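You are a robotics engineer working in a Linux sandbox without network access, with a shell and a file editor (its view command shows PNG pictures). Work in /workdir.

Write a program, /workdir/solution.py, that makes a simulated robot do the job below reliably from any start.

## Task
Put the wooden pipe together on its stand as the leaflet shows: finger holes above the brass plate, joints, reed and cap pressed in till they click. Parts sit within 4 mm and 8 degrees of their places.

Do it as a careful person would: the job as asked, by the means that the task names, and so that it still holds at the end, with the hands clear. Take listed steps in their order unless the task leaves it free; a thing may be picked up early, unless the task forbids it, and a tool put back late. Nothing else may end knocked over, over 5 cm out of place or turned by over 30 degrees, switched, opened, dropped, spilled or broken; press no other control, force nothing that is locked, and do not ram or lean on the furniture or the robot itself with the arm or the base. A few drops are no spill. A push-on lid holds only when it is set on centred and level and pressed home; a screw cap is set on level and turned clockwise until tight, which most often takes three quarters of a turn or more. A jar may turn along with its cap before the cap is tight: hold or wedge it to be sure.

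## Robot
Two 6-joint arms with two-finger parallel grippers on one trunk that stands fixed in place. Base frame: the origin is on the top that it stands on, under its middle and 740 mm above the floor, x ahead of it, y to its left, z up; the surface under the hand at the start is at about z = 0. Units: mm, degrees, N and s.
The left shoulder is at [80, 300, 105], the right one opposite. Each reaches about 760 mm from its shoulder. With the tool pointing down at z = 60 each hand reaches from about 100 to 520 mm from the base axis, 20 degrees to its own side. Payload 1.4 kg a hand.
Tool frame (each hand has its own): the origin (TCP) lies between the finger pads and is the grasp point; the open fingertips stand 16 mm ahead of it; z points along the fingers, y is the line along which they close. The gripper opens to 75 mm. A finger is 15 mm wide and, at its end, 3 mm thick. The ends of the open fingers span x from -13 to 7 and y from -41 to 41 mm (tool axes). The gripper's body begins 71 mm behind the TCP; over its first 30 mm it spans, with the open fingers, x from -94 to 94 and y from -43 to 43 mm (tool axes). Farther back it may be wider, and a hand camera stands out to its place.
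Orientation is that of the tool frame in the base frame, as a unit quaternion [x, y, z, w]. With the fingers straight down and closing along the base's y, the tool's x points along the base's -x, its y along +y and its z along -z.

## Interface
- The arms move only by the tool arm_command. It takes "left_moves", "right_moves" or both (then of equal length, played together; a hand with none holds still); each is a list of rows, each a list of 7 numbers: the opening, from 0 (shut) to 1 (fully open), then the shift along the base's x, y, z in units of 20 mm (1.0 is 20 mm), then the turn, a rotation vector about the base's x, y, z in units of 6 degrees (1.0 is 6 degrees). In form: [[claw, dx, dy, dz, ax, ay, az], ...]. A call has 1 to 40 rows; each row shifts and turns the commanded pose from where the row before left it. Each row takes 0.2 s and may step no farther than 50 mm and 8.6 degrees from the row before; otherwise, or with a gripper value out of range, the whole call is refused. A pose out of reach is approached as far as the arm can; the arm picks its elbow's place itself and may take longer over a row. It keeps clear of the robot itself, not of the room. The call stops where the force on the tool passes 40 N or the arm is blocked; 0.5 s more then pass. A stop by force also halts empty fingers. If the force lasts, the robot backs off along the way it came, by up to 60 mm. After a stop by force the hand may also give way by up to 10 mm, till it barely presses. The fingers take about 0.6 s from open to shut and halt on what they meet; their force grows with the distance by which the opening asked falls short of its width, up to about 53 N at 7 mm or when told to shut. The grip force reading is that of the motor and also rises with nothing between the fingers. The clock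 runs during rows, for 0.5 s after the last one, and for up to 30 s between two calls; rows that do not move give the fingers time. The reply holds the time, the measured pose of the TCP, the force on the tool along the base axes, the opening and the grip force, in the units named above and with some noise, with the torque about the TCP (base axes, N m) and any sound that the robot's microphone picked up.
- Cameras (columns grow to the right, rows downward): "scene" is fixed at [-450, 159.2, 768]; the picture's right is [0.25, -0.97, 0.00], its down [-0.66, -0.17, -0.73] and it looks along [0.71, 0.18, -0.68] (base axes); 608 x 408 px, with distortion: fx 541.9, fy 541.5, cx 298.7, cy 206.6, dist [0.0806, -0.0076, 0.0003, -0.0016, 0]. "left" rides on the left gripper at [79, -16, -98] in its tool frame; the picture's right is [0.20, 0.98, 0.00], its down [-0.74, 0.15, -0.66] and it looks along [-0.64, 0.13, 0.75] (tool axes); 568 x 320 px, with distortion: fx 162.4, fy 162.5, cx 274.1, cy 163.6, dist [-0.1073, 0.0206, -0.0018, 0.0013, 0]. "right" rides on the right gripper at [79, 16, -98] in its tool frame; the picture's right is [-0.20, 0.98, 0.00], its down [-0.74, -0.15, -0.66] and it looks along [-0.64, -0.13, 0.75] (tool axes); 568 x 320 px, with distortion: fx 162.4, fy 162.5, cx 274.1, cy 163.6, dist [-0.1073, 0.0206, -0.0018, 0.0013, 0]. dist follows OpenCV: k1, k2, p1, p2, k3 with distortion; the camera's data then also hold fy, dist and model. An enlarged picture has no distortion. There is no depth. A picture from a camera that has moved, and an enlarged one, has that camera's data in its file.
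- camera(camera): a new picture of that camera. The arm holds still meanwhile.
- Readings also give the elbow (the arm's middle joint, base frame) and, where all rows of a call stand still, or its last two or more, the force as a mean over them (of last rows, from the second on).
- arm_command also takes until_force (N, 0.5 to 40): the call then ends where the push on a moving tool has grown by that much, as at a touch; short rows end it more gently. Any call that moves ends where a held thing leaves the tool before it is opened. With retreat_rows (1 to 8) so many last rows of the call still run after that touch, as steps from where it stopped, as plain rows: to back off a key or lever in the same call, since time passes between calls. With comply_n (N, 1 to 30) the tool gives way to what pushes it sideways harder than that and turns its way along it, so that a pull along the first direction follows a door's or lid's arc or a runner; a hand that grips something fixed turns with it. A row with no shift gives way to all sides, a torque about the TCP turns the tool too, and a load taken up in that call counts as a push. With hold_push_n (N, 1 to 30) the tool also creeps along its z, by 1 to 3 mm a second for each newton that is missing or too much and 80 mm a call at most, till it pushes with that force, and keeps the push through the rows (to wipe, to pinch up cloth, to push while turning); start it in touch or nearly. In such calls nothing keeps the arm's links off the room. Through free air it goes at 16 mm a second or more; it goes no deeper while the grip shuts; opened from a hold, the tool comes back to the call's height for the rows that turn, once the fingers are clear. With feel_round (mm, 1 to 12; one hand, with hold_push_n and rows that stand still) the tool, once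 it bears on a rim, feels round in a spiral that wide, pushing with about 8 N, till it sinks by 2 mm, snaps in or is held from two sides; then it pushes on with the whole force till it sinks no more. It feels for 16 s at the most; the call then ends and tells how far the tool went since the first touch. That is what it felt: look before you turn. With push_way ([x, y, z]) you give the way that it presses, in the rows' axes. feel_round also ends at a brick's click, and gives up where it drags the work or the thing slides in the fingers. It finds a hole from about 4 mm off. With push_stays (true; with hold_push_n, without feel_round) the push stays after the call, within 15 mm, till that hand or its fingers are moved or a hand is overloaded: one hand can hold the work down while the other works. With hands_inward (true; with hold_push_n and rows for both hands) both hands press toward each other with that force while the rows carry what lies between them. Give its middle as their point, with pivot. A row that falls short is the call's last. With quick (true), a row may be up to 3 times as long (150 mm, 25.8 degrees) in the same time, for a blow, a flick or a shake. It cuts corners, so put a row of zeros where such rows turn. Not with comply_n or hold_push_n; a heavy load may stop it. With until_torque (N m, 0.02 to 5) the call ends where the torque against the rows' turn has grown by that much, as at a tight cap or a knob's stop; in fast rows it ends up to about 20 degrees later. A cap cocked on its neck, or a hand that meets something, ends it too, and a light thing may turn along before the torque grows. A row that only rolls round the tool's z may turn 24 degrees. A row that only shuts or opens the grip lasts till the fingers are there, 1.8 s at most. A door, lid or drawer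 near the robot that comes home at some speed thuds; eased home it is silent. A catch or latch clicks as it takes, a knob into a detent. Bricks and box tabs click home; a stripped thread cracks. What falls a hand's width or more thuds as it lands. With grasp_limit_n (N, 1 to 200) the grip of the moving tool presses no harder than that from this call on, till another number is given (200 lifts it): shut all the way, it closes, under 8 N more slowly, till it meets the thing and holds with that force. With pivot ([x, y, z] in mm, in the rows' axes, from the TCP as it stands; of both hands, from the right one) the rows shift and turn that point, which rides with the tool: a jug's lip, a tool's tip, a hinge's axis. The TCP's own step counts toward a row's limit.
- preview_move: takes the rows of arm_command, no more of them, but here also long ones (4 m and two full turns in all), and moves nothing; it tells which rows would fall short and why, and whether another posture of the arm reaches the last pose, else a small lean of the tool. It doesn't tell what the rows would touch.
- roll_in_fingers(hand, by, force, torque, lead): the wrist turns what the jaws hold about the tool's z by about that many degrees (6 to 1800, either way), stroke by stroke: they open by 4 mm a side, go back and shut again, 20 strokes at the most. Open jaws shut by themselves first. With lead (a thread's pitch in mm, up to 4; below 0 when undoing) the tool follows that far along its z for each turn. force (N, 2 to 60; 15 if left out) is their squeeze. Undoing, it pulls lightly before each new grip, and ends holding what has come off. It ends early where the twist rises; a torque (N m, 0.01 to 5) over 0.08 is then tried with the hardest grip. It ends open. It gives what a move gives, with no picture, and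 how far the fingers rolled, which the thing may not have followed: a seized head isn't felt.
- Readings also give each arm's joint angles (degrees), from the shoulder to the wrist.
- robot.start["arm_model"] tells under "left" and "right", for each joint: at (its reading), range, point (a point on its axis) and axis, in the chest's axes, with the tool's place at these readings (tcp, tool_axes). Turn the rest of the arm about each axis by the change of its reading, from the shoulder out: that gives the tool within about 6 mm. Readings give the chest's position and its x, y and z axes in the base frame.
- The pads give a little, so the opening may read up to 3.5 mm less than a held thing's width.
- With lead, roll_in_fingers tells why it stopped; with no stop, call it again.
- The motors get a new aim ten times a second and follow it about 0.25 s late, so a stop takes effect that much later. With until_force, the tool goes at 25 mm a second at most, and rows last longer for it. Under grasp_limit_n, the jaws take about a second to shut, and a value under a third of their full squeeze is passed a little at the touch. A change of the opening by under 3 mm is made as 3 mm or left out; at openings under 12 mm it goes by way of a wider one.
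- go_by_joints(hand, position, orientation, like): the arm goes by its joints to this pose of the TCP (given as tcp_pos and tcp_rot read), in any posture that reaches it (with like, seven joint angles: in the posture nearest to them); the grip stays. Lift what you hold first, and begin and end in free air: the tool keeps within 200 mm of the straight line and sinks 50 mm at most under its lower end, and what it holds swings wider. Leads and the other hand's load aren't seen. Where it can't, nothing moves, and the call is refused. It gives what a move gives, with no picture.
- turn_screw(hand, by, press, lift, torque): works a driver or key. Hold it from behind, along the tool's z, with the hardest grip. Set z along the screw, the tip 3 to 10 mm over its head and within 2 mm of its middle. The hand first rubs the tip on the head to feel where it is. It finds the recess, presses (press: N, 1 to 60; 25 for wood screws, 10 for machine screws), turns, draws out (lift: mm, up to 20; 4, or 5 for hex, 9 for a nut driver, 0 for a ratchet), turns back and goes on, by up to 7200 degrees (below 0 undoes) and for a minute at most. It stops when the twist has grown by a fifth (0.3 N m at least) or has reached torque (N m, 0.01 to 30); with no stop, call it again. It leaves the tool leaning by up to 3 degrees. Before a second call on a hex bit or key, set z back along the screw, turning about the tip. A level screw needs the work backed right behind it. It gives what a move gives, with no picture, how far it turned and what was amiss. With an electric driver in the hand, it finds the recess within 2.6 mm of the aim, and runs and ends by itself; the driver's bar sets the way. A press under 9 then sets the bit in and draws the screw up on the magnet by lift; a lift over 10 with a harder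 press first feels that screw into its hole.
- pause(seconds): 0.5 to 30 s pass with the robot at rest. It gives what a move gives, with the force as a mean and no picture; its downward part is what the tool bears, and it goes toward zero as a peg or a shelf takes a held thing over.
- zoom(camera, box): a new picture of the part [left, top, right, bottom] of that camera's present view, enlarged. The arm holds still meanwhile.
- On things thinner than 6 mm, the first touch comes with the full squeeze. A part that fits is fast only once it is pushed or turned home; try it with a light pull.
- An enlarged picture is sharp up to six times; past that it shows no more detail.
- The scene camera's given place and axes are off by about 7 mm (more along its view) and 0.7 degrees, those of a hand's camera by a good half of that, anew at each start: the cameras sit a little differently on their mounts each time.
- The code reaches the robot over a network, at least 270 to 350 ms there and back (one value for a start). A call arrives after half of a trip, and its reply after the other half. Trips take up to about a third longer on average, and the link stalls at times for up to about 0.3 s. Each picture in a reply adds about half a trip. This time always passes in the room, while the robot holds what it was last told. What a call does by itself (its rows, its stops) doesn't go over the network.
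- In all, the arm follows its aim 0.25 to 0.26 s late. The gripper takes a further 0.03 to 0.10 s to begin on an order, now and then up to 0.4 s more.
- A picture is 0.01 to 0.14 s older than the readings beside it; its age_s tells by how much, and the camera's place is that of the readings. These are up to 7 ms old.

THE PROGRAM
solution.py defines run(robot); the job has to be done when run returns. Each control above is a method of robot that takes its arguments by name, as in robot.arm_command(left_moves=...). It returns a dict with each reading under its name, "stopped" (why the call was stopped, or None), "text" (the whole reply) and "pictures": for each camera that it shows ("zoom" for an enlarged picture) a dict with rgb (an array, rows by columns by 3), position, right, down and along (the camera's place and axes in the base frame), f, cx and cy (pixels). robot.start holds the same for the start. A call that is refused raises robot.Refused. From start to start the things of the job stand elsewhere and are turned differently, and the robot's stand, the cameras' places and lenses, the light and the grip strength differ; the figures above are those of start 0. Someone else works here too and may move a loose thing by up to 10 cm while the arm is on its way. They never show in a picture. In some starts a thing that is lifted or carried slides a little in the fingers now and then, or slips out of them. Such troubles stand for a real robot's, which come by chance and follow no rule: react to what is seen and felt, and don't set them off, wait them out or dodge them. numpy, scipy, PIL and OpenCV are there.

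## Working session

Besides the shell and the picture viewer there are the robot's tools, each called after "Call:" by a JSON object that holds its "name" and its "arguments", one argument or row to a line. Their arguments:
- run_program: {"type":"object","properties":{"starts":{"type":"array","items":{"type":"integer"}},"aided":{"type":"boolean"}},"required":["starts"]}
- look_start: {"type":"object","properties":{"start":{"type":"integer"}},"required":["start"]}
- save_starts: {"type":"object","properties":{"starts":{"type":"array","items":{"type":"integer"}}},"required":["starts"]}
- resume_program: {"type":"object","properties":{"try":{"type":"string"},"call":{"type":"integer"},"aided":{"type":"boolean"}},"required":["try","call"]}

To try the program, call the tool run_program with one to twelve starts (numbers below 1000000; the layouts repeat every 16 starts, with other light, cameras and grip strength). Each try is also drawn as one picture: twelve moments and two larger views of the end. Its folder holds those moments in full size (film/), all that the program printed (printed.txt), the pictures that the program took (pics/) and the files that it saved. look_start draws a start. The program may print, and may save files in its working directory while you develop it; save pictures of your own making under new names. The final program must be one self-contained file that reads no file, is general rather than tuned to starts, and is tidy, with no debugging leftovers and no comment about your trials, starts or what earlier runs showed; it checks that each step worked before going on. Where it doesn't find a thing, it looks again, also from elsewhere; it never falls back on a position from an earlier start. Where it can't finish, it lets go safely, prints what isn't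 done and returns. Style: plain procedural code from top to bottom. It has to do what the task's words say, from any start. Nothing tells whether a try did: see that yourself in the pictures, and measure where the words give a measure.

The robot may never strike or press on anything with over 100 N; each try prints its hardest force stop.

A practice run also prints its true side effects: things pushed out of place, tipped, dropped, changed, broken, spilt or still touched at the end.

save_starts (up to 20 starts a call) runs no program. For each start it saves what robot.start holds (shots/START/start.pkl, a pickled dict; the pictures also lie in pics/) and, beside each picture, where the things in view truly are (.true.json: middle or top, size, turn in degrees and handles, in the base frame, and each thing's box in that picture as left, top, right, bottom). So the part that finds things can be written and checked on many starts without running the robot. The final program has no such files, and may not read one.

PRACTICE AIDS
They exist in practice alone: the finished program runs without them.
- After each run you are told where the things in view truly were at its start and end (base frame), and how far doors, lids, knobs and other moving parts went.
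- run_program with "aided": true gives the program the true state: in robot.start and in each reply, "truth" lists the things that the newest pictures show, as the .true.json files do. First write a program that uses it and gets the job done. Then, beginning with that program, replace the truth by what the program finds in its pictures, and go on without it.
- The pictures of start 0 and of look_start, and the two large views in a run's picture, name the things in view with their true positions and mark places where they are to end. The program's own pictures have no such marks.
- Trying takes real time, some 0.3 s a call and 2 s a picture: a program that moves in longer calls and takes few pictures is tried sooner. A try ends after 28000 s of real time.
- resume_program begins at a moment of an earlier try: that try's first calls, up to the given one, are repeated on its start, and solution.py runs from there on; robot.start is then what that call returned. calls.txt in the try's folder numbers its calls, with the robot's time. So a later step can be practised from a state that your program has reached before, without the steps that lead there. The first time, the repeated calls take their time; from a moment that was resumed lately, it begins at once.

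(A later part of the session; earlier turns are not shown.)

```bash
cd /workdir; cut -c1-200 runs/006_start10/printed.txt | head -60; cat vis.py
```

```text
plain [ 0.5  0.1  0.1  0.1] [ 0.4  0.2  0.4  0.2] [ 0.3  0.3  0.3  0.1] [ 0.3  0.4  0.2  0.2] last [-0.2 -0.0 -0.1] [ 0.1 -0.1 -0.2] cmd-goal [ 0.4 -0.3  0.4]
still [ 0.2  0.3  0.3  0.3] [ 0.1  0.3  0.3  0.3] [ 1.0  1.0  0.9  0.9] [ 0.3  0.2  0.1  0.1] last [-0.1  0.1  0.3] [ 0.0 -0.2 -0.4] cmd-goal [ 0.0  0.0  0.0]
dither [ 0.3  0.7  0.8  0.9] [ 0.5  0.8  1.1  1.2] [ 0.9  1.2  2.0  1.0] [ 1.4  1.6  1.3  1.0] last [-1.0  0.1 -0.2] [ 0.0  0.1  0.0] cmd-goal [-0.0  0.0 -0.0]
gbj [ 0.7  1.0  1.0  1.0] [ 1.0  0.9  0.9  0.9] [ 0.2  0.4  0.4  0.4] [ 0.6  0.5  0.6  0.6] last [ 0.4 -0.5  0.6] [-0.1 -0.3 -0.1] cmd-goal [ 0.0  0.0  0.0]
above [ 0.4  0.3  0.5  0.2] [ 0.9  0.5  0.8  0.4] [ 0.4  0.9  0.8  0.3] [ 0.5  0.7  0.3  0.7] last [ 0.3  0.6 -0.0] [-0.2 -0.1  0.1] cmd-goal [ 0.1 -0.5  0.2]
down [-0.4  0.1  0.0] [ 0.2  0.3  0.3] [0.3, -0.2, 1.0]
down [-0.1  0.2  0.0] [ 0.2  0.2  0.5] [0.4, 0.5, 0.9]
down [-0.2  0.0 -0.3] [ 0.2  0.3  0.4] [0.5, 0.5, 1.0]
down [ 0.0 -0.2  0.2] [ 0.2  0.3  0.4] [0.3, -0.6, -0.1]
down [-1.0 -0.3 -0.2] [ 0.2  0.3  0.3] [1.5, 0.2, 1.9]
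down [-0.8 -0.1  0.8] [ 0.2  0.2  0.3] [0.6, 0.9, 1.7]
free 140.7 [365.8, -287.8, 66.0] [-0.2  0.2  1.0] [ 0.1  0.1  0.3] F [0.2, 0.5, 2.0] None ["right joints allow a turn about the tool's z of: [120.0, -120.0]"]
touch 144.6 [371.8, -287.7, 25.4] [ 5.8  0.3  5.4] [ 0.1 -1.7  0.0] F [0.0, 0.4, 4.4] None ["right joints allow a turn about the tool's z of: [120.0, -120.0]"]
push 5 147.4 [378.9, -287.2, 24.3] [ 7.1  0.5 -1.1] [ 0.0 -1.9  0.0] F [0.8, -0.6, 4.7] None ["right joints allow a turn about the tool's z of: [120.0, -120.0]"]
push 15 150.3 [394.5, -285.0, 17.0] [22.7  2.7 -8.4] [ 0.7 -6.7  0.4] F [-6.0, -0.8, 15.1] None ["right joints allow a turn about the tool's z of: [120.0, -120.0]"]
STOP stopped in row 4 (right hand): the force on the tool passed its limit at 45 N (the readings are from after the stop); the commanded pose is now the measured one
push 30 152.0 [407.9, -274.2, 20.9] [36.1 13.5 -4.5] [  3.3 -10.7   2.6] F [-3.9, -1.2, 7.9] stopped in row 4 (right hand): the force on the tool passed its limit at 45 N (the readings are from after 
still 153.4 [407.9, -274.8, 20.8] [36.1 12.9 -4.6] [  3.2 -10.7   2.3] F [-2.8, 0.0, 7.3] None ["right joints allow a turn about the tool's z of: [120.0, -120.0]", 'stops so far: 1, the hardest at 45 
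plain 155.1 [407.3, -274.0, 18.5] [35.5 13.7 -2.9] [  3.4 -10.3   2.4] F [-7.7, -3.1, 25.4] None ["right joints allow a turn about the tool's z of: [120.0, -120.0]", 'stops so far: 1, the hardest at 4
STOP stopped in row 3 (right hand): the force on the tool passed its limit at 47 N (the readings are from after the stop); the commanded pose is now the measured one
plain 156.5 [408.5, -271.6, 20.7] [ 36.7  16.1   3.3] [  4.2 -10.8   3.1] F [-6.7, -1.8, 15.3] stopped in row 3 (right hand): the force on the tool passed its limit at 47 N (the readings are from afte
plain 158.2 [408.2, -271.4, 17.2] [ 36.4  16.3   3.8] [  4.5 -10.2   3.1] F [-8.5, -6.6, 33.7] None ["right joints allow a turn about the tool's z of: [120.0, -120.0]", 'stops so far: 2, the hardest a
STOP stopped in row 3 (right hand): the force on the tool passed its limit at 50 N (the readings are from after the stop); the commanded pose is now the measured one
plain 159.5 [409.6, -270.2, 20.7] [ 37.8  17.5  11.3] [  4.9 -10.9   3.6] F [-6.7, -2.4, 15.0] stopped in row 3 (right hand): the force on the tool passed its limit at 50 N (the readings are from afte
STOP stopped in row 4 (right hand): the force on the tool passed its limit at 43 N (the readings are from after the stop); the commanded pose is now the measured one
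plain 161.5 [410.4, -267.4, 20.8] [ 38.6  20.3  15.4] [  5.6 -10.9   4.4] F [-6.4, -2.8, 15.4] stopped in row 4 (right hand): the force on the tool passed its limit at 43 N (the readings are from afte
up 162.8 [408.6, -268.8, 66.6] [ 36.8  18.9  11.2] [  5.4 -10.2   4.2] F [0.1, -0.2, -1.5] None ["right joints allow a turn about the tool's z of: [120.0, -120.0]", 'stops so far: 4, the hardest at 50
import numpy as np, cv2
from kin import *
def unit(v): return v/np.maximum(np.linalg.norm(v,axis=-1,keepdims=True),1e-9)
def inv(T): return pose(T[:3,:3].T,-T[:3,:3].T@T[:3,3])
def at(T,X): return np.asarray(X,float)@T[:3,:3].T+T[:3,3]
def cam_pose(p): return pose(Rot.from_matrix(np.array([p['right'],p['down'],p['along']]).T).as_matrix(),p['position'])
def pix(p,X): return X[...,:2]/np.maximum(X[...,2:],1)*p['f']+[p['cx'],p['cy']]
MIX=np.array([[1/3,1/3,1/3],[1.2,-1.2,0],[.6,.6,-1.2]],np.float32)
def prep(p):
    p['tones']=cv2.GaussianBlur(p['rgb'].astype(np.float32)@MIX.T,(0,0),0.8); return p
def hidden(prof,X,eye):
    "which points X the turned solid hides from eye (solid's frame)"
    d=eye-X; n=np.linalg.norm(d,axis=1,keepdims=True); d=d/n
    (r0,h0),(dr,dh)=prof[:-1].T,np.diff(prof,axis=0).T
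    dh=np.where(np.abs(dh)<1e-3,1e-3,dh)
    u0=(X[:,2:]-h0)/dh; u1=d[:,2:]/dh; ra=r0+dr*u0; rb=dr*u1
    a=(d[:,:2]**2).sum(1,keepdims=True)-rb*rb; b=(d[:,:2]*X[:,:2]).sum(1,keepdims=True)-ra*rb; c=(X[:,:2]**2).sum(1,keepdims=True)-ra*ra
    disc=b*b-a*c; root=np.sqrt(np.maximum(disc,0)); a=np.where(np.abs(a)<1e-12,1e-12,a); out=np.zeros(len(X),bool)
    for t in ((-b+root)/a,(-b-root)/a):
        u=u0+u1*t; out|=((disc>0)&(t>1.5)&(t<n)&(u>=0)&(u<=1)).any(1)
    return out
def lathe_edges(prof,eye,step):
    "points, tangents, profile index, outline flag"
    d=np.diff(prof,axis=0); L=np.hypot(*d.T); nr,nh=d[:,1]/L,-d[:,0]/L
    rho,phi0=np.hypot(*eye[:2]),np.arctan2(eye[1],eye[0]); U,PH,TT,OUT=[],[],[],[]
    for i in range(len(d)):
        if nr[i]>0.05:
            c=(prof[i,0]-nh[i]/nr[i]*(eye[2]-prof[i,1]))/rho
            if abs(c)<1:
                n=max(1,int(L[i]/step)); u=i+(np.arange(n)+.5)/n
                for s in (1,-1): U.append(u); PH.append(np.full(n,phi0+s*np.arccos(c))); TT.append(np.zeros(n)); OUT.append(np.ones(n))
        if i and prof[i,0]>0:
            n=max(8,int(2*np.pi*prof[i,0]/step)); ph=np.arange(n)*2*np.pi/n
            fa,fb=[nr[k]*(rho*np.cos(ph)-prof[i,0])+nh[k]*(eye[2]-prof[i,1])>0 for k in (i-1,i)]
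            convex=d[i-1,0]*d[i,1]-d[i-1,1]*d[i,0]>0
            sharp=nr[i-1]*nr[i]+nh[i-1]*nh[i]<0.75
            keep=(fa&fb&sharp)|((fa^fb)&convex)
            U.append(np.full(keep.sum(),float(i))); PH.append(ph[keep]+phi0); TT.append(np.ones(keep.sum())); OUT.append((fa^fb)[keep])
    u,ph,tt,out=map(np.concatenate,(U,PH,TT,OUT)); k=np.arange(len(prof)); r,h=np.interp(u,k,prof[:,0]),np.interp(u,k,prof[:,1]); i=np.minimum(u.astype(int),len(d)-1)
    c,s=np.cos(ph),np.sin(ph); X=np.c_[r*c,r*s,h]
    D=np.where(tt[:,None]>0,np.c_[-s,c,0*c],np.c_[d[i,0]*c,d[i,0]*s,d[i,1]]/L[i,None])
    v=~hidden(prof,X,eye)
    return X[v],D[v],u[v],out[v]>0
def scan(p,uv,n,reach):
    "edge strength along each normal"
    s=np.arange(-reach-1,reach+2); t=n[:,::-1]*[1,-1]; a=0
    for o in (-1.5,0,1.5):
        m=(uv[:,None]+n[:,None]*s[:,None]+t[:,None]*o).astype(np.float32)
        a=a+cv2.remap(p['tones'],m[...,0],m[...,1],1,borderMode=cv2.BORDER_REPLICATE)/3
    return np.linalg.norm(a[:,2:]-a[:,:-2],axis=2)/2
def normals(p,Xc,Dc):
    uv=pix(p,Xc); t=unit(pix(p,Xc+0.05*Dc)-uv); return uv,t[:,::-1]*[1,-1]
def inside(p,uv,m=3):
    H,W=p['rgb'].shape[:2]; return (uv[:,0]>m)&(uv[:,0]<W-m)&(uv[:,1]>m)&(uv[:,1]<H-m)
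def match(p,uv,n,reach):
    g=scan(p,uv,n,reach+1); c=g[:,1:-1]; s=np.arange(-reach,reach+1)
    sc=np.where((c>=g[:,:-2])&(c>=g[:,2:]),c/(c+12)*np.exp(-.5*(s/(.7*reach))**2),0)
    k=sc.argmax(1); i=np.arange(len(k)); a,b,c=g[i,k],g[i,k+1],g[i,k+2]
    off=s[k]+np.clip(.5*(a-c)/np.minimum(a-2*b+c,-1e-6),-.5,.5)
    return off,np.where(sc[i,k]>0,b*b/(b*b+16),0)
def jac(p,Xc,n):
    "d(normal pixel)/d(camera-frame point)"
    return np.c_[n,-(n*Xc[:,:2]).sum(1)/Xc[:,2]]*p['f']/Xc[:,2:]
def nudge(T,x,c):
    R=Rot.from_rotvec(x[3:]).as_matrix(); return pose(R,c+x[:3]-R@c)@T
def slide(p,uv,n,reach):
    "best image shift by oriented edge strength"
    gx=cv2.Sobel(p['tones'],5,1,0)/8; gy=cv2.Sobel(p['tones'],5,0,1)/8
    k=max(1,reach//25); xx,xy,yy=[cv2.GaussianBlur((a*b).sum(2),(0,0),1+k*.7) for a,b in((gx,gx),(gx,gy),(gy,gy))]
    H,W=xx.shape; ang=np.round(np.arctan2(n[:,1],n[:,0])/np.pi*12).astype(int)%12; pad=reach+2
    tot=0
    for b in np.unique(ang):
        c,s=np.cos(b*np.pi/12),np.sin(b*np.pi/12); e=np.sqrt(np.maximum(xx*c*c+2*xy*c*s+yy*s*s,0))-np.sqrt(np.maximum(xx*s*s-2*xy*c*s+yy*c*c,0))
        e=np.maximum(e,0); e=e/(e+5); e=np.pad(e,pad+reach,constant_values=.1)
        for u,v in np.round(uv[ang==b]).astype(int):
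            if -pad<=u<W+pad and -pad<=v<H+pad: tot=tot+e[v+pad:v+pad+2*reach+1:k,u+pad:u+pad+2*reach+1:k]
    j,i=np.unravel_index(np.argmax(tot),tot.shape); return np.array([i*k-reach,j*k-reach])
def fit(p,T,edges,reach=0,its=(12,12,8,8,5,5,3,3,2,2),sig=(10,10,20,.1,.1,.1)):
    "T: part in camera frame"
    if reach:
        X,D,*_=edges(inv(T)[:3,3],2.); uv,n=normals(p,at(T,X),D@T[:3,:3].T); d=slide(p,uv,n,reach)
        c=uv.mean(0); a,b=[unit(np.r_[(q-[p['cx'],p['cy']])/p['f'],1]) for q in (c,c+d)]
        T=pose(Rot.from_rotvec(np.cross(a,b)).as_matrix(),[0,0,0])@T
    for r in its:
        X,D,*_=edges(inv(T)[:3,3],max(.5,3*T[2,3]/p['f'])); Xc=at(T,X); uv,n=normals(p,Xc,D@T[:3,:3].T); v=inside(p,uv); Xc,uv,n=Xc[v],uv[v],n[v]
        off,w=match(p,uv,n,r); c=Xc.mean(0); J=jac(p,Xc,n); J=np.c_[J,np.cross(Xc-c,J)]; x=np.zeros(6)
        for _ in range(4):
            ww=w/(1+((off-J@x)/(r/4))**2); x=np.linalg.solve(J.T@(J*ww[:,None])+np.diag(r*r/np.array(sig)**2),J.T@(ww*off))
        T=nudge(T,x,c)
    return T,np.mean(w*(np.abs(off)<1))
def draw(p,T,edges,im=None,k=2):
    if im is None: im=cv2.resize(p['rgb'][...,::-1],None,fx=k,fy=k,interpolation=cv2.INTER_CUBIC)
    X,D,u,o=edges(inv(T)[:3,3],max(.3,3*np.linalg.norm(T[:3,3])/p['f']))
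    for (a,b),oo in zip(((pix(p,at(T,X))+.5)*k-.5),o):
        if abs(a)<1e4 and abs(b)<1e4: cv2.circle(im,(int(a*16),int(b*16)),12,(255,0,0) if oo else (255,0,255),-1,cv2.LINE_AA,4)
    return im

from scipy.spatial import ConvexHull
def lathe(prof): return {'profile':np.array(prof,float)}
def hull(pts):
    H=ConvexHull(np.array(pts,float)); E=[]
    for i,(tri,nb) in enumerate(zip(H.simplices,H.neighbors)):
        for k,j in enumerate(nb):
            if j>i and H.equations[i,:3]@H.equations[j,:3]<.9999: E.append(np.r_[H.points[np.delete(tri,k)].ravel(),H.equations[i],H.equations[j]])
    return {'planes':H.equations,'ridges':np.array(E)}
def slab(x,y,z,b):
    return hull([(i*(x/2-u),j*(y/2-v),h) for i in(1,-1) for j in(1,-1) for u,v,h in((b,b,0),(0,b,b),(b,0,b),(0,b,z-b),(b,0,z-b),(b,b,z))])
def line(pts,normal): return {'line':np.array(pts,float),'normal':np.array(normal,float)}
def along(A,B,step):
    n=np.maximum(1,(np.linalg.norm(B-A,axis=1)/step).astype(int)); i=np.repeat(np.arange(len(n)),n); t=(np.arange(n.sum())-np.repeat(np.cumsum(n)-n,n)+.5)/n[i]
    return A[i]+(B-A)[i]*t[:,None],unit(B-A)[i],i
def solid_edges(S,eye,step):
    if 'profile' in S:
        X,D,u,o=lathe_edges(S['profile'],eye,step); return X,D,o
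    if 'line' in S:
        L=S['line']; X,D,i=along(L[:-1],L[1:],step); v=unit(eye-X)@S['normal']>.2; return X[v],D[v],np.zeros(v.sum(),bool)
    E=S['ridges']; fa,fb=E[:,6:9]@eye+E[:,9]>0,E[:,10:13]@eye+E[:,13]>0
    k=(fa^fb)|(fa&fb&((E[:,6:9]*E[:,10:13]).sum(1)<.5)); E=E[k]
    X,D,i=along(E[:,:3],E[:,3:6],step); return X,D,(fa^fb)[k][i]
def solid_hides(S,X,eye,grow=0):
    if 'profile' in S: return hidden(S['profile'],X,eye)
    if 'line' in S: return np.zeros(len(X),bool)
    P=S['planes']; d=unit(eye-X); a=X@P[:,:3].T+P[:,3]-grow; b=d@P[:,:3].T; t=-a/np.where(np.abs(b)<1e-9,1e-9,b)
    lo=np.where(b<0,t,-1e9).max(1); hi=np.where(b>=0,t,1e9).min(1)
    return (hi>np.maximum(lo,0)+.7)&(lo<np.linalg.norm(eye-X,axis=1))
def edges(model,eye,step):
    out=[]
    for S in model:
        X,D,o=solid_edges(S,eye,step); v=np.ones(len(X),bool)
        for O in model:
            if O is not S: v&=~solid_hides(O,X,eye)
        out.append((X[v],D[v],np.zeros(v.sum()),o[v]))
    return [np.concatenate(a) for a in zip(*out)]
def rect(x,y0,y1,z): return line([(-x,y0,z),(x,y0,z),(x,y1,z),(-x,y1,z),(-x,y0,z)],[0,0,1])
def stand_model(H=20,b=2,px=35,y0=-57,y1=-43,pr=8,top=68,pb=2,W=120):
    return [slab(W,W,H,b),rect(px,y0,y1,H+.5),lathe([(0,H),(pr,H),(pr,top-pb),(pr-pb,top),(0,top)])]
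def circle(c,r,n=16): a=np.linspace(0,2*np.pi,n+1); return np.c_[c[0]+r*np.cos(a),c[1]+r*np.sin(a),c[2]+0*a]
def rack_model(b=1.5,hx=-58,hr=10,H=24,L=170,W=56): return [slab(L,W,H,b),line(circle((hx,0,H),hr),[0,0,1])]
```

View /workdir/start0/pics/000_scene.png

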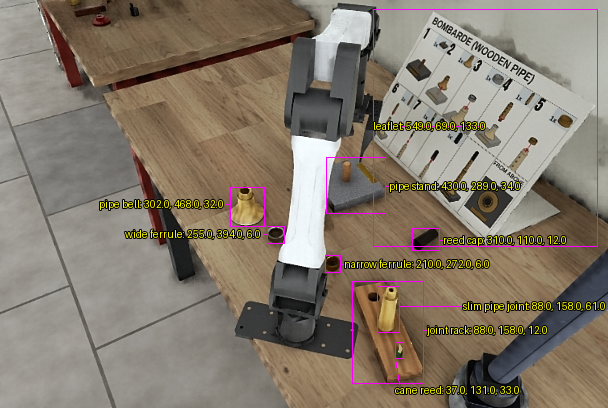

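```bash
cd /workdir; cat calib4.py; cat calib5.py; cat calib6.py; cat calib2.py | head -80; ls runs runs/006_start12
```

```text
import pickle,sys
from vis import *
from calib2 import torques
np.set_printoptions(suppress=True,linewidth=220,precision=1,sign=' ',floatmode='fixed')
Q0=np.array([0,-10,100,60,0,0.])
def frames(q,side):
    sh,el,wr,sw,T=chain(q,side); R1=rz(q[0]); R2=R1@ry(q[1]); R3=R2@ry(q[2]); R4=R3@ry(q[3]); R5=R4@rx(q[4])
    return [(np.array([60,300*side,64.]),np.eye(3),2),(sh,R1,1),(el,R2,1),(wr,R3,1),(sw,R4,0),(sw+T[:3,2]*36,R5,2)],T
def design(r):
    F,T=frames(r['q'],r['side']); c=r['C'][:3,3]; cols={}; tq=torques(r['q'],r['side']); d=np.radians(r['q']-Q0)
    rot=lambda o,a: np.r_[np.cross(a,c-o)/57.3,a]
    for j,(o,R,k) in enumerate(F):
        for i in range(3):
            cols['off' if i==k else 'twist',j,i]=rot(o,R[:,i]); cols['len',j,i]=np.r_[R[:,i],0,0,0]
        a=rot(o,R[:,k]); cols['gain',j,0]=a*d[j]; cols['tq',j,0]=a*tq[j]; cols['dir',j,0]=a*r['dir'][j]
        cols['sin',j,0]=a*np.sin(d[j]); cols['sin',j,1]=a*np.cos(d[j]); cols['sin2',j,0]=a*np.sin(2*d[j]); cols['sin2',j,1]=a*np.cos(2*d[j])
    for i in range(3):
        cols['cam',0,i]=np.r_[T[:3,i],0,0,0]; cols['camr',0,i]=rot(c,T[:3,i]); cols['tool',0,i]=rot(T[:3,3],T[:3,i]); cols['toolb',0,i]=rot(T[:3,3],np.eye(3)[i])
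        for j in range(6):
            cols['fieldr',j,i]=rot(T[:3,3],np.eye(3)[i])*d[j]; cols['fieldp',j,i]=np.r_[np.eye(3)[i],0,0,0]*d[j]
    return cols
def target(r): return np.r_[r['W'][:3,3]-r['C'][:3,3],Rot.from_matrix(r['W'][:3,:3]@r['C'][:3,:3].T).as_rotvec(degrees=True)]
def data(R):
    D={}
    for s in R:
        prev=None
        for r in R[s]:
            r['dir']=np.zeros(6) if prev is None else np.sign(r['q']-prev['q']); prev=r
        G=[r for r in R[s] if r['sc']>.55 and r['tag']=='pose']; cs=[design(r) for r in G]; keys=list(cs[0])
        D[s]=(np.array([[c[k] for k in keys] for c in cs]).transpose(0,2,1),np.array([target(r) for r in G]),G)
    return D,keys
def loo(A,y,sig):
    "leave-one-out errors"
    w=np.array([1,1,1,4,4,4]); B=A*w[:,None]*sig; z=y*w; n=len(A); ww=np.ones(n)
    for _ in range(4):
        H=np.einsum('n,nia,nib->ab',ww,B,B)+np.eye(len(sig)); Hi=np.linalg.inv(H); x=Hi@np.einsum('n,nia,ni->a',ww,B,z); e=z-B@x; ww=1/(1+(e**2).sum(1)/12)
    el=np.array([np.linalg.solve(np.eye(6)-ww[i]*B[i]@Hi@B[i].T,e[i]) for i in range(n)])
    return x*sig,el/w
if __name__=='__main__':
    D,keys=data(pickle.load(open('tmp/poses.pkl','rb')))
    base=dict(off=3,cam=4,camr=.5)
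    for name,ex in dict(off={},twist=dict(twist=2),len=dict(len=3),tl=dict(twist=2,len=3),tlg=dict(twist=2,len=3,gain=2),tltq=dict(twist=2,len=3,tq=1),tlsin=dict(twist=2,len=3,sin=2),tldir=dict(twist=2,len=3,dir=.3),tlgt=dict(twist=2,len=3,gain=2,tq=1),tgt=dict(twist=2,gain=2,tq=1),field=dict(tool=3,toolb=3,fieldr=2,fieldp=5),all=dict(twist=2,len=3,gain=2,tq=1,dir=.3,sin=1,sin2=.5)).items():
        sig=np.array([{**base,**ex}.get(k[0],0) for k in keys]); m=sig>0
        E=[loo(A[:,:,m],y,sig[m])[1] for A,y,G in D.values()]
        print(name.ljust(6),np.array([np.median(np.linalg.norm(e[:,:3],axis=1)) for e in E]),'%.2f mm %.2f deg'%tuple(np.median(np.linalg.norm(np.concatenate(E)[:,a:a+3],axis=1)) for a in (0,3)))
from calib1 import *
import calib4
def info(p,T,E):
    "6x6 information (camera frame, about the origin of T) of an edge fit, and the step still to go"
    X,D,*_=E(inv(T)[:3,3],max(.5,3*T[2,3]/p['f'])); Xc=at(T,X); uv,n=normals(p,Xc,D@T[:3,:3].T); v=inside(p,uv)&(Xc[:,2]>20)
    if v.sum()<15: return None
    Xc,uv,n=Xc[v],uv[v],n[v]; off,w=match(p,uv,n,3); sc=np.mean(w*(np.abs(off)<1.5)); w=w/(1+(off/1.)**2)
    J=jac(p,Xc,n); J=np.c_[J,np.cross(Xc-T[:3,3],J)/57.3]
    return J.T@(J*w[:,None]),J.T@(w*off),sc,v.mean()
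def work(s):
    R=pickle.load(open('tmp/poses.pkl','rb')); D,keys=calib4.data({s:R[s]}); A,y,G=D[s]
    sig=np.array([dict(off=3,cam=4,camr=.5,twist=1.5,len=3,tq=.5).get(k[0],1e-6) for k in keys]); x,_=calib4.loo(A,y,sig)
    it=load(f'runs/005_start{s}'); tr={t['name']:t for t in it[0][2]['truth']}
    P={n:truth_pose(tr[n]) for n in MOD if n in tr}
    def E(eye,step):
        o=[]
        for n,T in P.items():
            X,D,u,oo=edges(MOD[n],at(inv(T),eye),1.5); o.append((at(T,X),D@T[:3,:3].T,u,oo))
        return [np.concatenate(a) for a in zip(*o)]
    pics=[r['pictures']['zoom'] for n,k,r,t in it if n=='zoom' and t in('pose','hyst')]
    for r in R[s]:
        p=prep(min(pics,key=lambda p:np.abs(cam_pose(p)-r['C']).sum()))
        c=calib4.design(r); e=np.array([c[k] for k in keys]).T@x; W=nudge(r['C'],np.r_[e[:3],np.radians(e[3:])],r['C'][:3,3])
        T,sc=fit(p,inv(W),E,12,its=(8,6,4,3,2,2),sig=(10,10,10,.05,.05,.05))
        if sc>r['sc']: r['W'],r['sc']=inv(T),sc
        r['obs']={}
        for n in P:
            o=info(p,inv(r['W'])@P[n],lambda e,st:edges(MOD[n],e,st))
            if o and o[2]>.6 and o[3]>.5: r['obs'][n]=(o[0],o[1],P[n])
    return s,R[s]
if __name__=='__main__':
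    with Pool(2) as pool: R=dict(pool.map(work,[8,4,3,0,6,1,7,10,14,2,9,13]))
    pickle.dump(R,open('tmp/poses2.pkl','wb'))
    for s in R: print(s,np.round(np.percentile([r['sc'] for r in R[s]],[5,25,50,75]),2),np.mean([len(r['obs']) for r in R[s]]))
from calib4 import *
R=pickle.load(open('tmp/poses2.pkl','rb')); data(R)
names=['pipe stand','pipe bell','joint rack','slim pipe joint','reed cap','wide ferrule','narrow ferrule']
S=[]
for s in R:
    rows=[]
    G=[r for r in R[s] if r['obs'] and r['sc']>.5]
    for ip,r in enumerate(G):
        c=design(r); keys=list(c); A=np.array([c[k] for k in keys]).T; y=target(r); Rw=r['W'][:3,:3]; blocks=[]
        for n,(H,b,P) in r['obs'].items():
            # object twist in camera frame caused by a camera twist (world axes, about the camera)
            d=P[:3,3]-r['W'][:3,3]; K=np.eye(6); K[:3,3:]=np.cross(np.eye(3),d).T/57.3; B=np.kron(np.eye(2),Rw.T)
            H=H/4; b=b/4; z=np.linalg.solve(H+np.eye(6)*1e-3,b); dist=np.linalg.norm(d); u=Rw.T@d/dist
            C=np.linalg.inv(H+np.eye(6)*1e-3)+np.diag([.04]*3+[.25]*3); C[:3,:3]+=np.outer(u,u)*(dist*.006)**2
            L=np.linalg.cholesky(np.linalg.inv(C)).T; O=np.zeros((6,6*len(names))); i=names.index(n); O[:,6*i:6*i+6]=B
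            blocks.append((L@(-B@K),L@O,L@(z-B@K@y)))
        Bc,Bo,z=[np.concatenate(a) for a in zip(*blocks)]; rows.append((Bc,Bc@A,Bo,z,r))
    S.append(rows)
kk=[(k[0],k[1]) if k[0] in('off','twist','len','gain','tq','dir','sin','sin2') else (k[0],0) for k in keys]
so=np.tile([.35,.35,.35,.1,.1,.35],len(names))
def em(sig,mu,noise,n=25,shared=True):
    groups=sorted(set(kk)); W=[np.ones(len(r)) for r in S]
    for itn in range(n):
        xs,vs,ne,ll=[],[],[],0
        for rows,w in zip(S,W):
            s0=np.r_[sig,so]; m0=np.r_[mu,0*so]; H=np.eye(len(s0)); b=np.zeros(len(s0)); keep=[]
            for (Bc,Ba,Bo,z,r),wi in zip(rows,w):
                Ci=np.linalg.inv(np.eye(len(z))+(Bc*noise**2)@Bc.T)*wi; F=np.c_[Ba,Bo]; zz=z-F@m0; F=F*s0; H+=F.T@Ci@F; b+=F.T@Ci@zz; keep.append((Ci,F,zz,Bc)); ll+=.5*np.linalg.slogdet(Ci)[1]-.5*zz@Ci@zz
            Hi=np.linalg.inv(H); x=Hi@b; ll+=.5*b@x-.5*np.linalg.slogdet(H)[1]; xs.append((x*s0)[:len(sig)]); vs.append(np.diag(Hi)[:len(sig)])
            for i,(Ci,F,zz,Bc) in enumerate(keep):
                e=zz-F@x; m=e@Ci@e/w[i]; w[i]=min(1,2.*len(e)/m); Gm=(noise**2)[:,None]*(Bc.T@Ci); ne.append(((Gm@e)**2,np.diag(Gm@Bc)-np.diag(Gm@F@Hi@F.T@Gm.T)/noise**2))
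        xs,vs=np.array(xs),np.array(vs)
        for g in groups:
            m=np.array([k==g for k in kk])
            if sig[m].max()>1e-5: sig[m]=max(1e-3,np.sqrt((xs[:,m]**2).sum()/max((1-vs[:,m]).sum(),1e-9)))
        a=np.array(ne).sum(0); noise=np.repeat([np.sqrt(a[0,:3].sum()/a[1,:3].sum()),np.sqrt(a[0,3:].sum()/a[1,3:].sum())],3)
    print('loglik %.0f noise %.2f mm %.2f deg'%(ll,noise[0],noise[3]))
    for t in sorted(set(g[0] for g in groups)):
        v=[sig[kk.index(g)] for g in groups if g[0]==t]
        if max(v)>1e-5: print('   ',t,' '.join('%.2f'%a for a in v))
    return xs
for ex in (dict(),dict(twist=1,len=2),dict(twist=1,len=2,gain=1,tq=.5,dir=.2,sin=1,sin2=.5,tool=1,toolb=1,fieldr=.5,fieldp=1)):
    sig=np.array([{**dict(off=2,cam=4,camr=.4),**ex}.get(k[0],1e-6) for k in keys]); xs=em(sig,0*sig,np.array([1,1,1,.3,.3,.3]))
for i,k in enumerate(keys):
    if np.abs(xs[:,i]).max()>.3: print(k,xs[:,i])
import pickle,sys
from vis import *
from scipy.optimize import least_squares
np.set_printoptions(suppress=True,linewidth=220,precision=1)
Q0=np.array([0,0,100,50,0,0.])
def torques(q,side):
    "gravity moment arms (rough) about each joint"
    sh,el,wr,sw,T=chain(q,side); g=np.array([0,0,-1.]); R1=rz(q[0]); y=R1[:,1]; R4=R1@ry(q[1]+q[2]+q[3])
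    pts=[((sh+el)/2,1.4),((el+wr)/2,1.0),((wr+sw)/2,.45),(sw+T[:3,2]*50,.9)]
    t=lambda o,a,i: sum(np.cross(p-o,g*m)@a for p,m in pts[i:])/100
    return np.array([0,t(sh,y,0),t(el,y,1),t(wr,y,2),t(sw,R4[:,0],3),0])
def model(x,r,kind):
    q=r['q']; M=inv(r['T'])@r['C']; dq=x[6:12].copy()
    if 'g' in kind: dq+=x[12:18]*(q-Q0)/57.3
    if 's' in kind: dq+=x[12:18]*np.sin(np.radians(q-Q0))+x[24:30]*(np.cos(np.radians(q-Q0))-1)
    if 't' in kind: dq+=x[18:24]*r['tq']
    if 'b' in kind: dq+=x[30:36]*r['dir']
    B=pose(Rot.from_rotvec(np.r_[x[36:38],0],degrees=True).as_matrix(),x[38:41]) if 'B' in kind else np.eye(4)
    return B@fk(q+dq,r['side'])@M@pose(Rot.from_rotvec(x[3:6],degrees=True).as_matrix(),x[:3])
SIG=np.r_[[4]*3,[.5]*3,[3]*6,[4]*6,[2]*6,[4]*6,[1]*6,.5,.5,3,3,3]
def res(x,G,kind):
    o=[]
    for r in G:
        W=model(x,r,kind); o+=[*(W[:3,3]-r['W'][:3,3]),*(4*Rot.from_matrix(W[:3,:3]@r['W'][:3,:3].T).as_rotvec(degrees=True))]
    return np.r_[o,x/SIG]
def solve(G,kind):
    x=least_squares(res,np.zeros(41),args=(G,kind),loss='soft_l1',max_nfev=15).x; e=res(x,G,kind)[:-41].reshape(-1,6)
    return x,e
def prepare(L):
    prev=None
    for r in L:
        r['tq']=torques(r['q'],r['side']); r['dir']=np.zeros(6) if prev is None else np.sign(r['q']-prev['q']); prev=r
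if __name__=='__main__':
    R=pickle.load(open('tmp/poses.pkl','rb')); X={}
    for s in R:
        prepare(R[s]); G=[r for r in R[s] if r['sc']>.55 and r['tag']=='pose']
        print(s,len(G),end=' ')
        for kind in sys.argv[1:]:
            x,e=solve(G,kind); print(kind,'%.1f mm %.2f deg'%(np.median(np.linalg.norm(e[:,:3],axis=1)),np.median(np.linalg.norm(e[:,3:],axis=1))/4),end=' | ')
        print('\n    cam',x[:6],'off',x[6:12],'gain',x[12:18],'tq',x[18:24],'cos',x[24:30],'B',x[36:]); X[s]=(x,kind)
    pickle.dump(X,open('tmp/X.pkl','wb'))
runs:
002_start0
003_start0
004_start12
004_start15
004_start4
004_start8
005_start0
005_start1
005_start10
005_start13
005_start14
005_start2
005_start3
005_start4
005_start6
005_start7
005_start8
005_start9
006_start10
006_start12

runs/006_start12:
calls.txt
film
film.png
log.pkl
pics
printed.txt
solution.py
```

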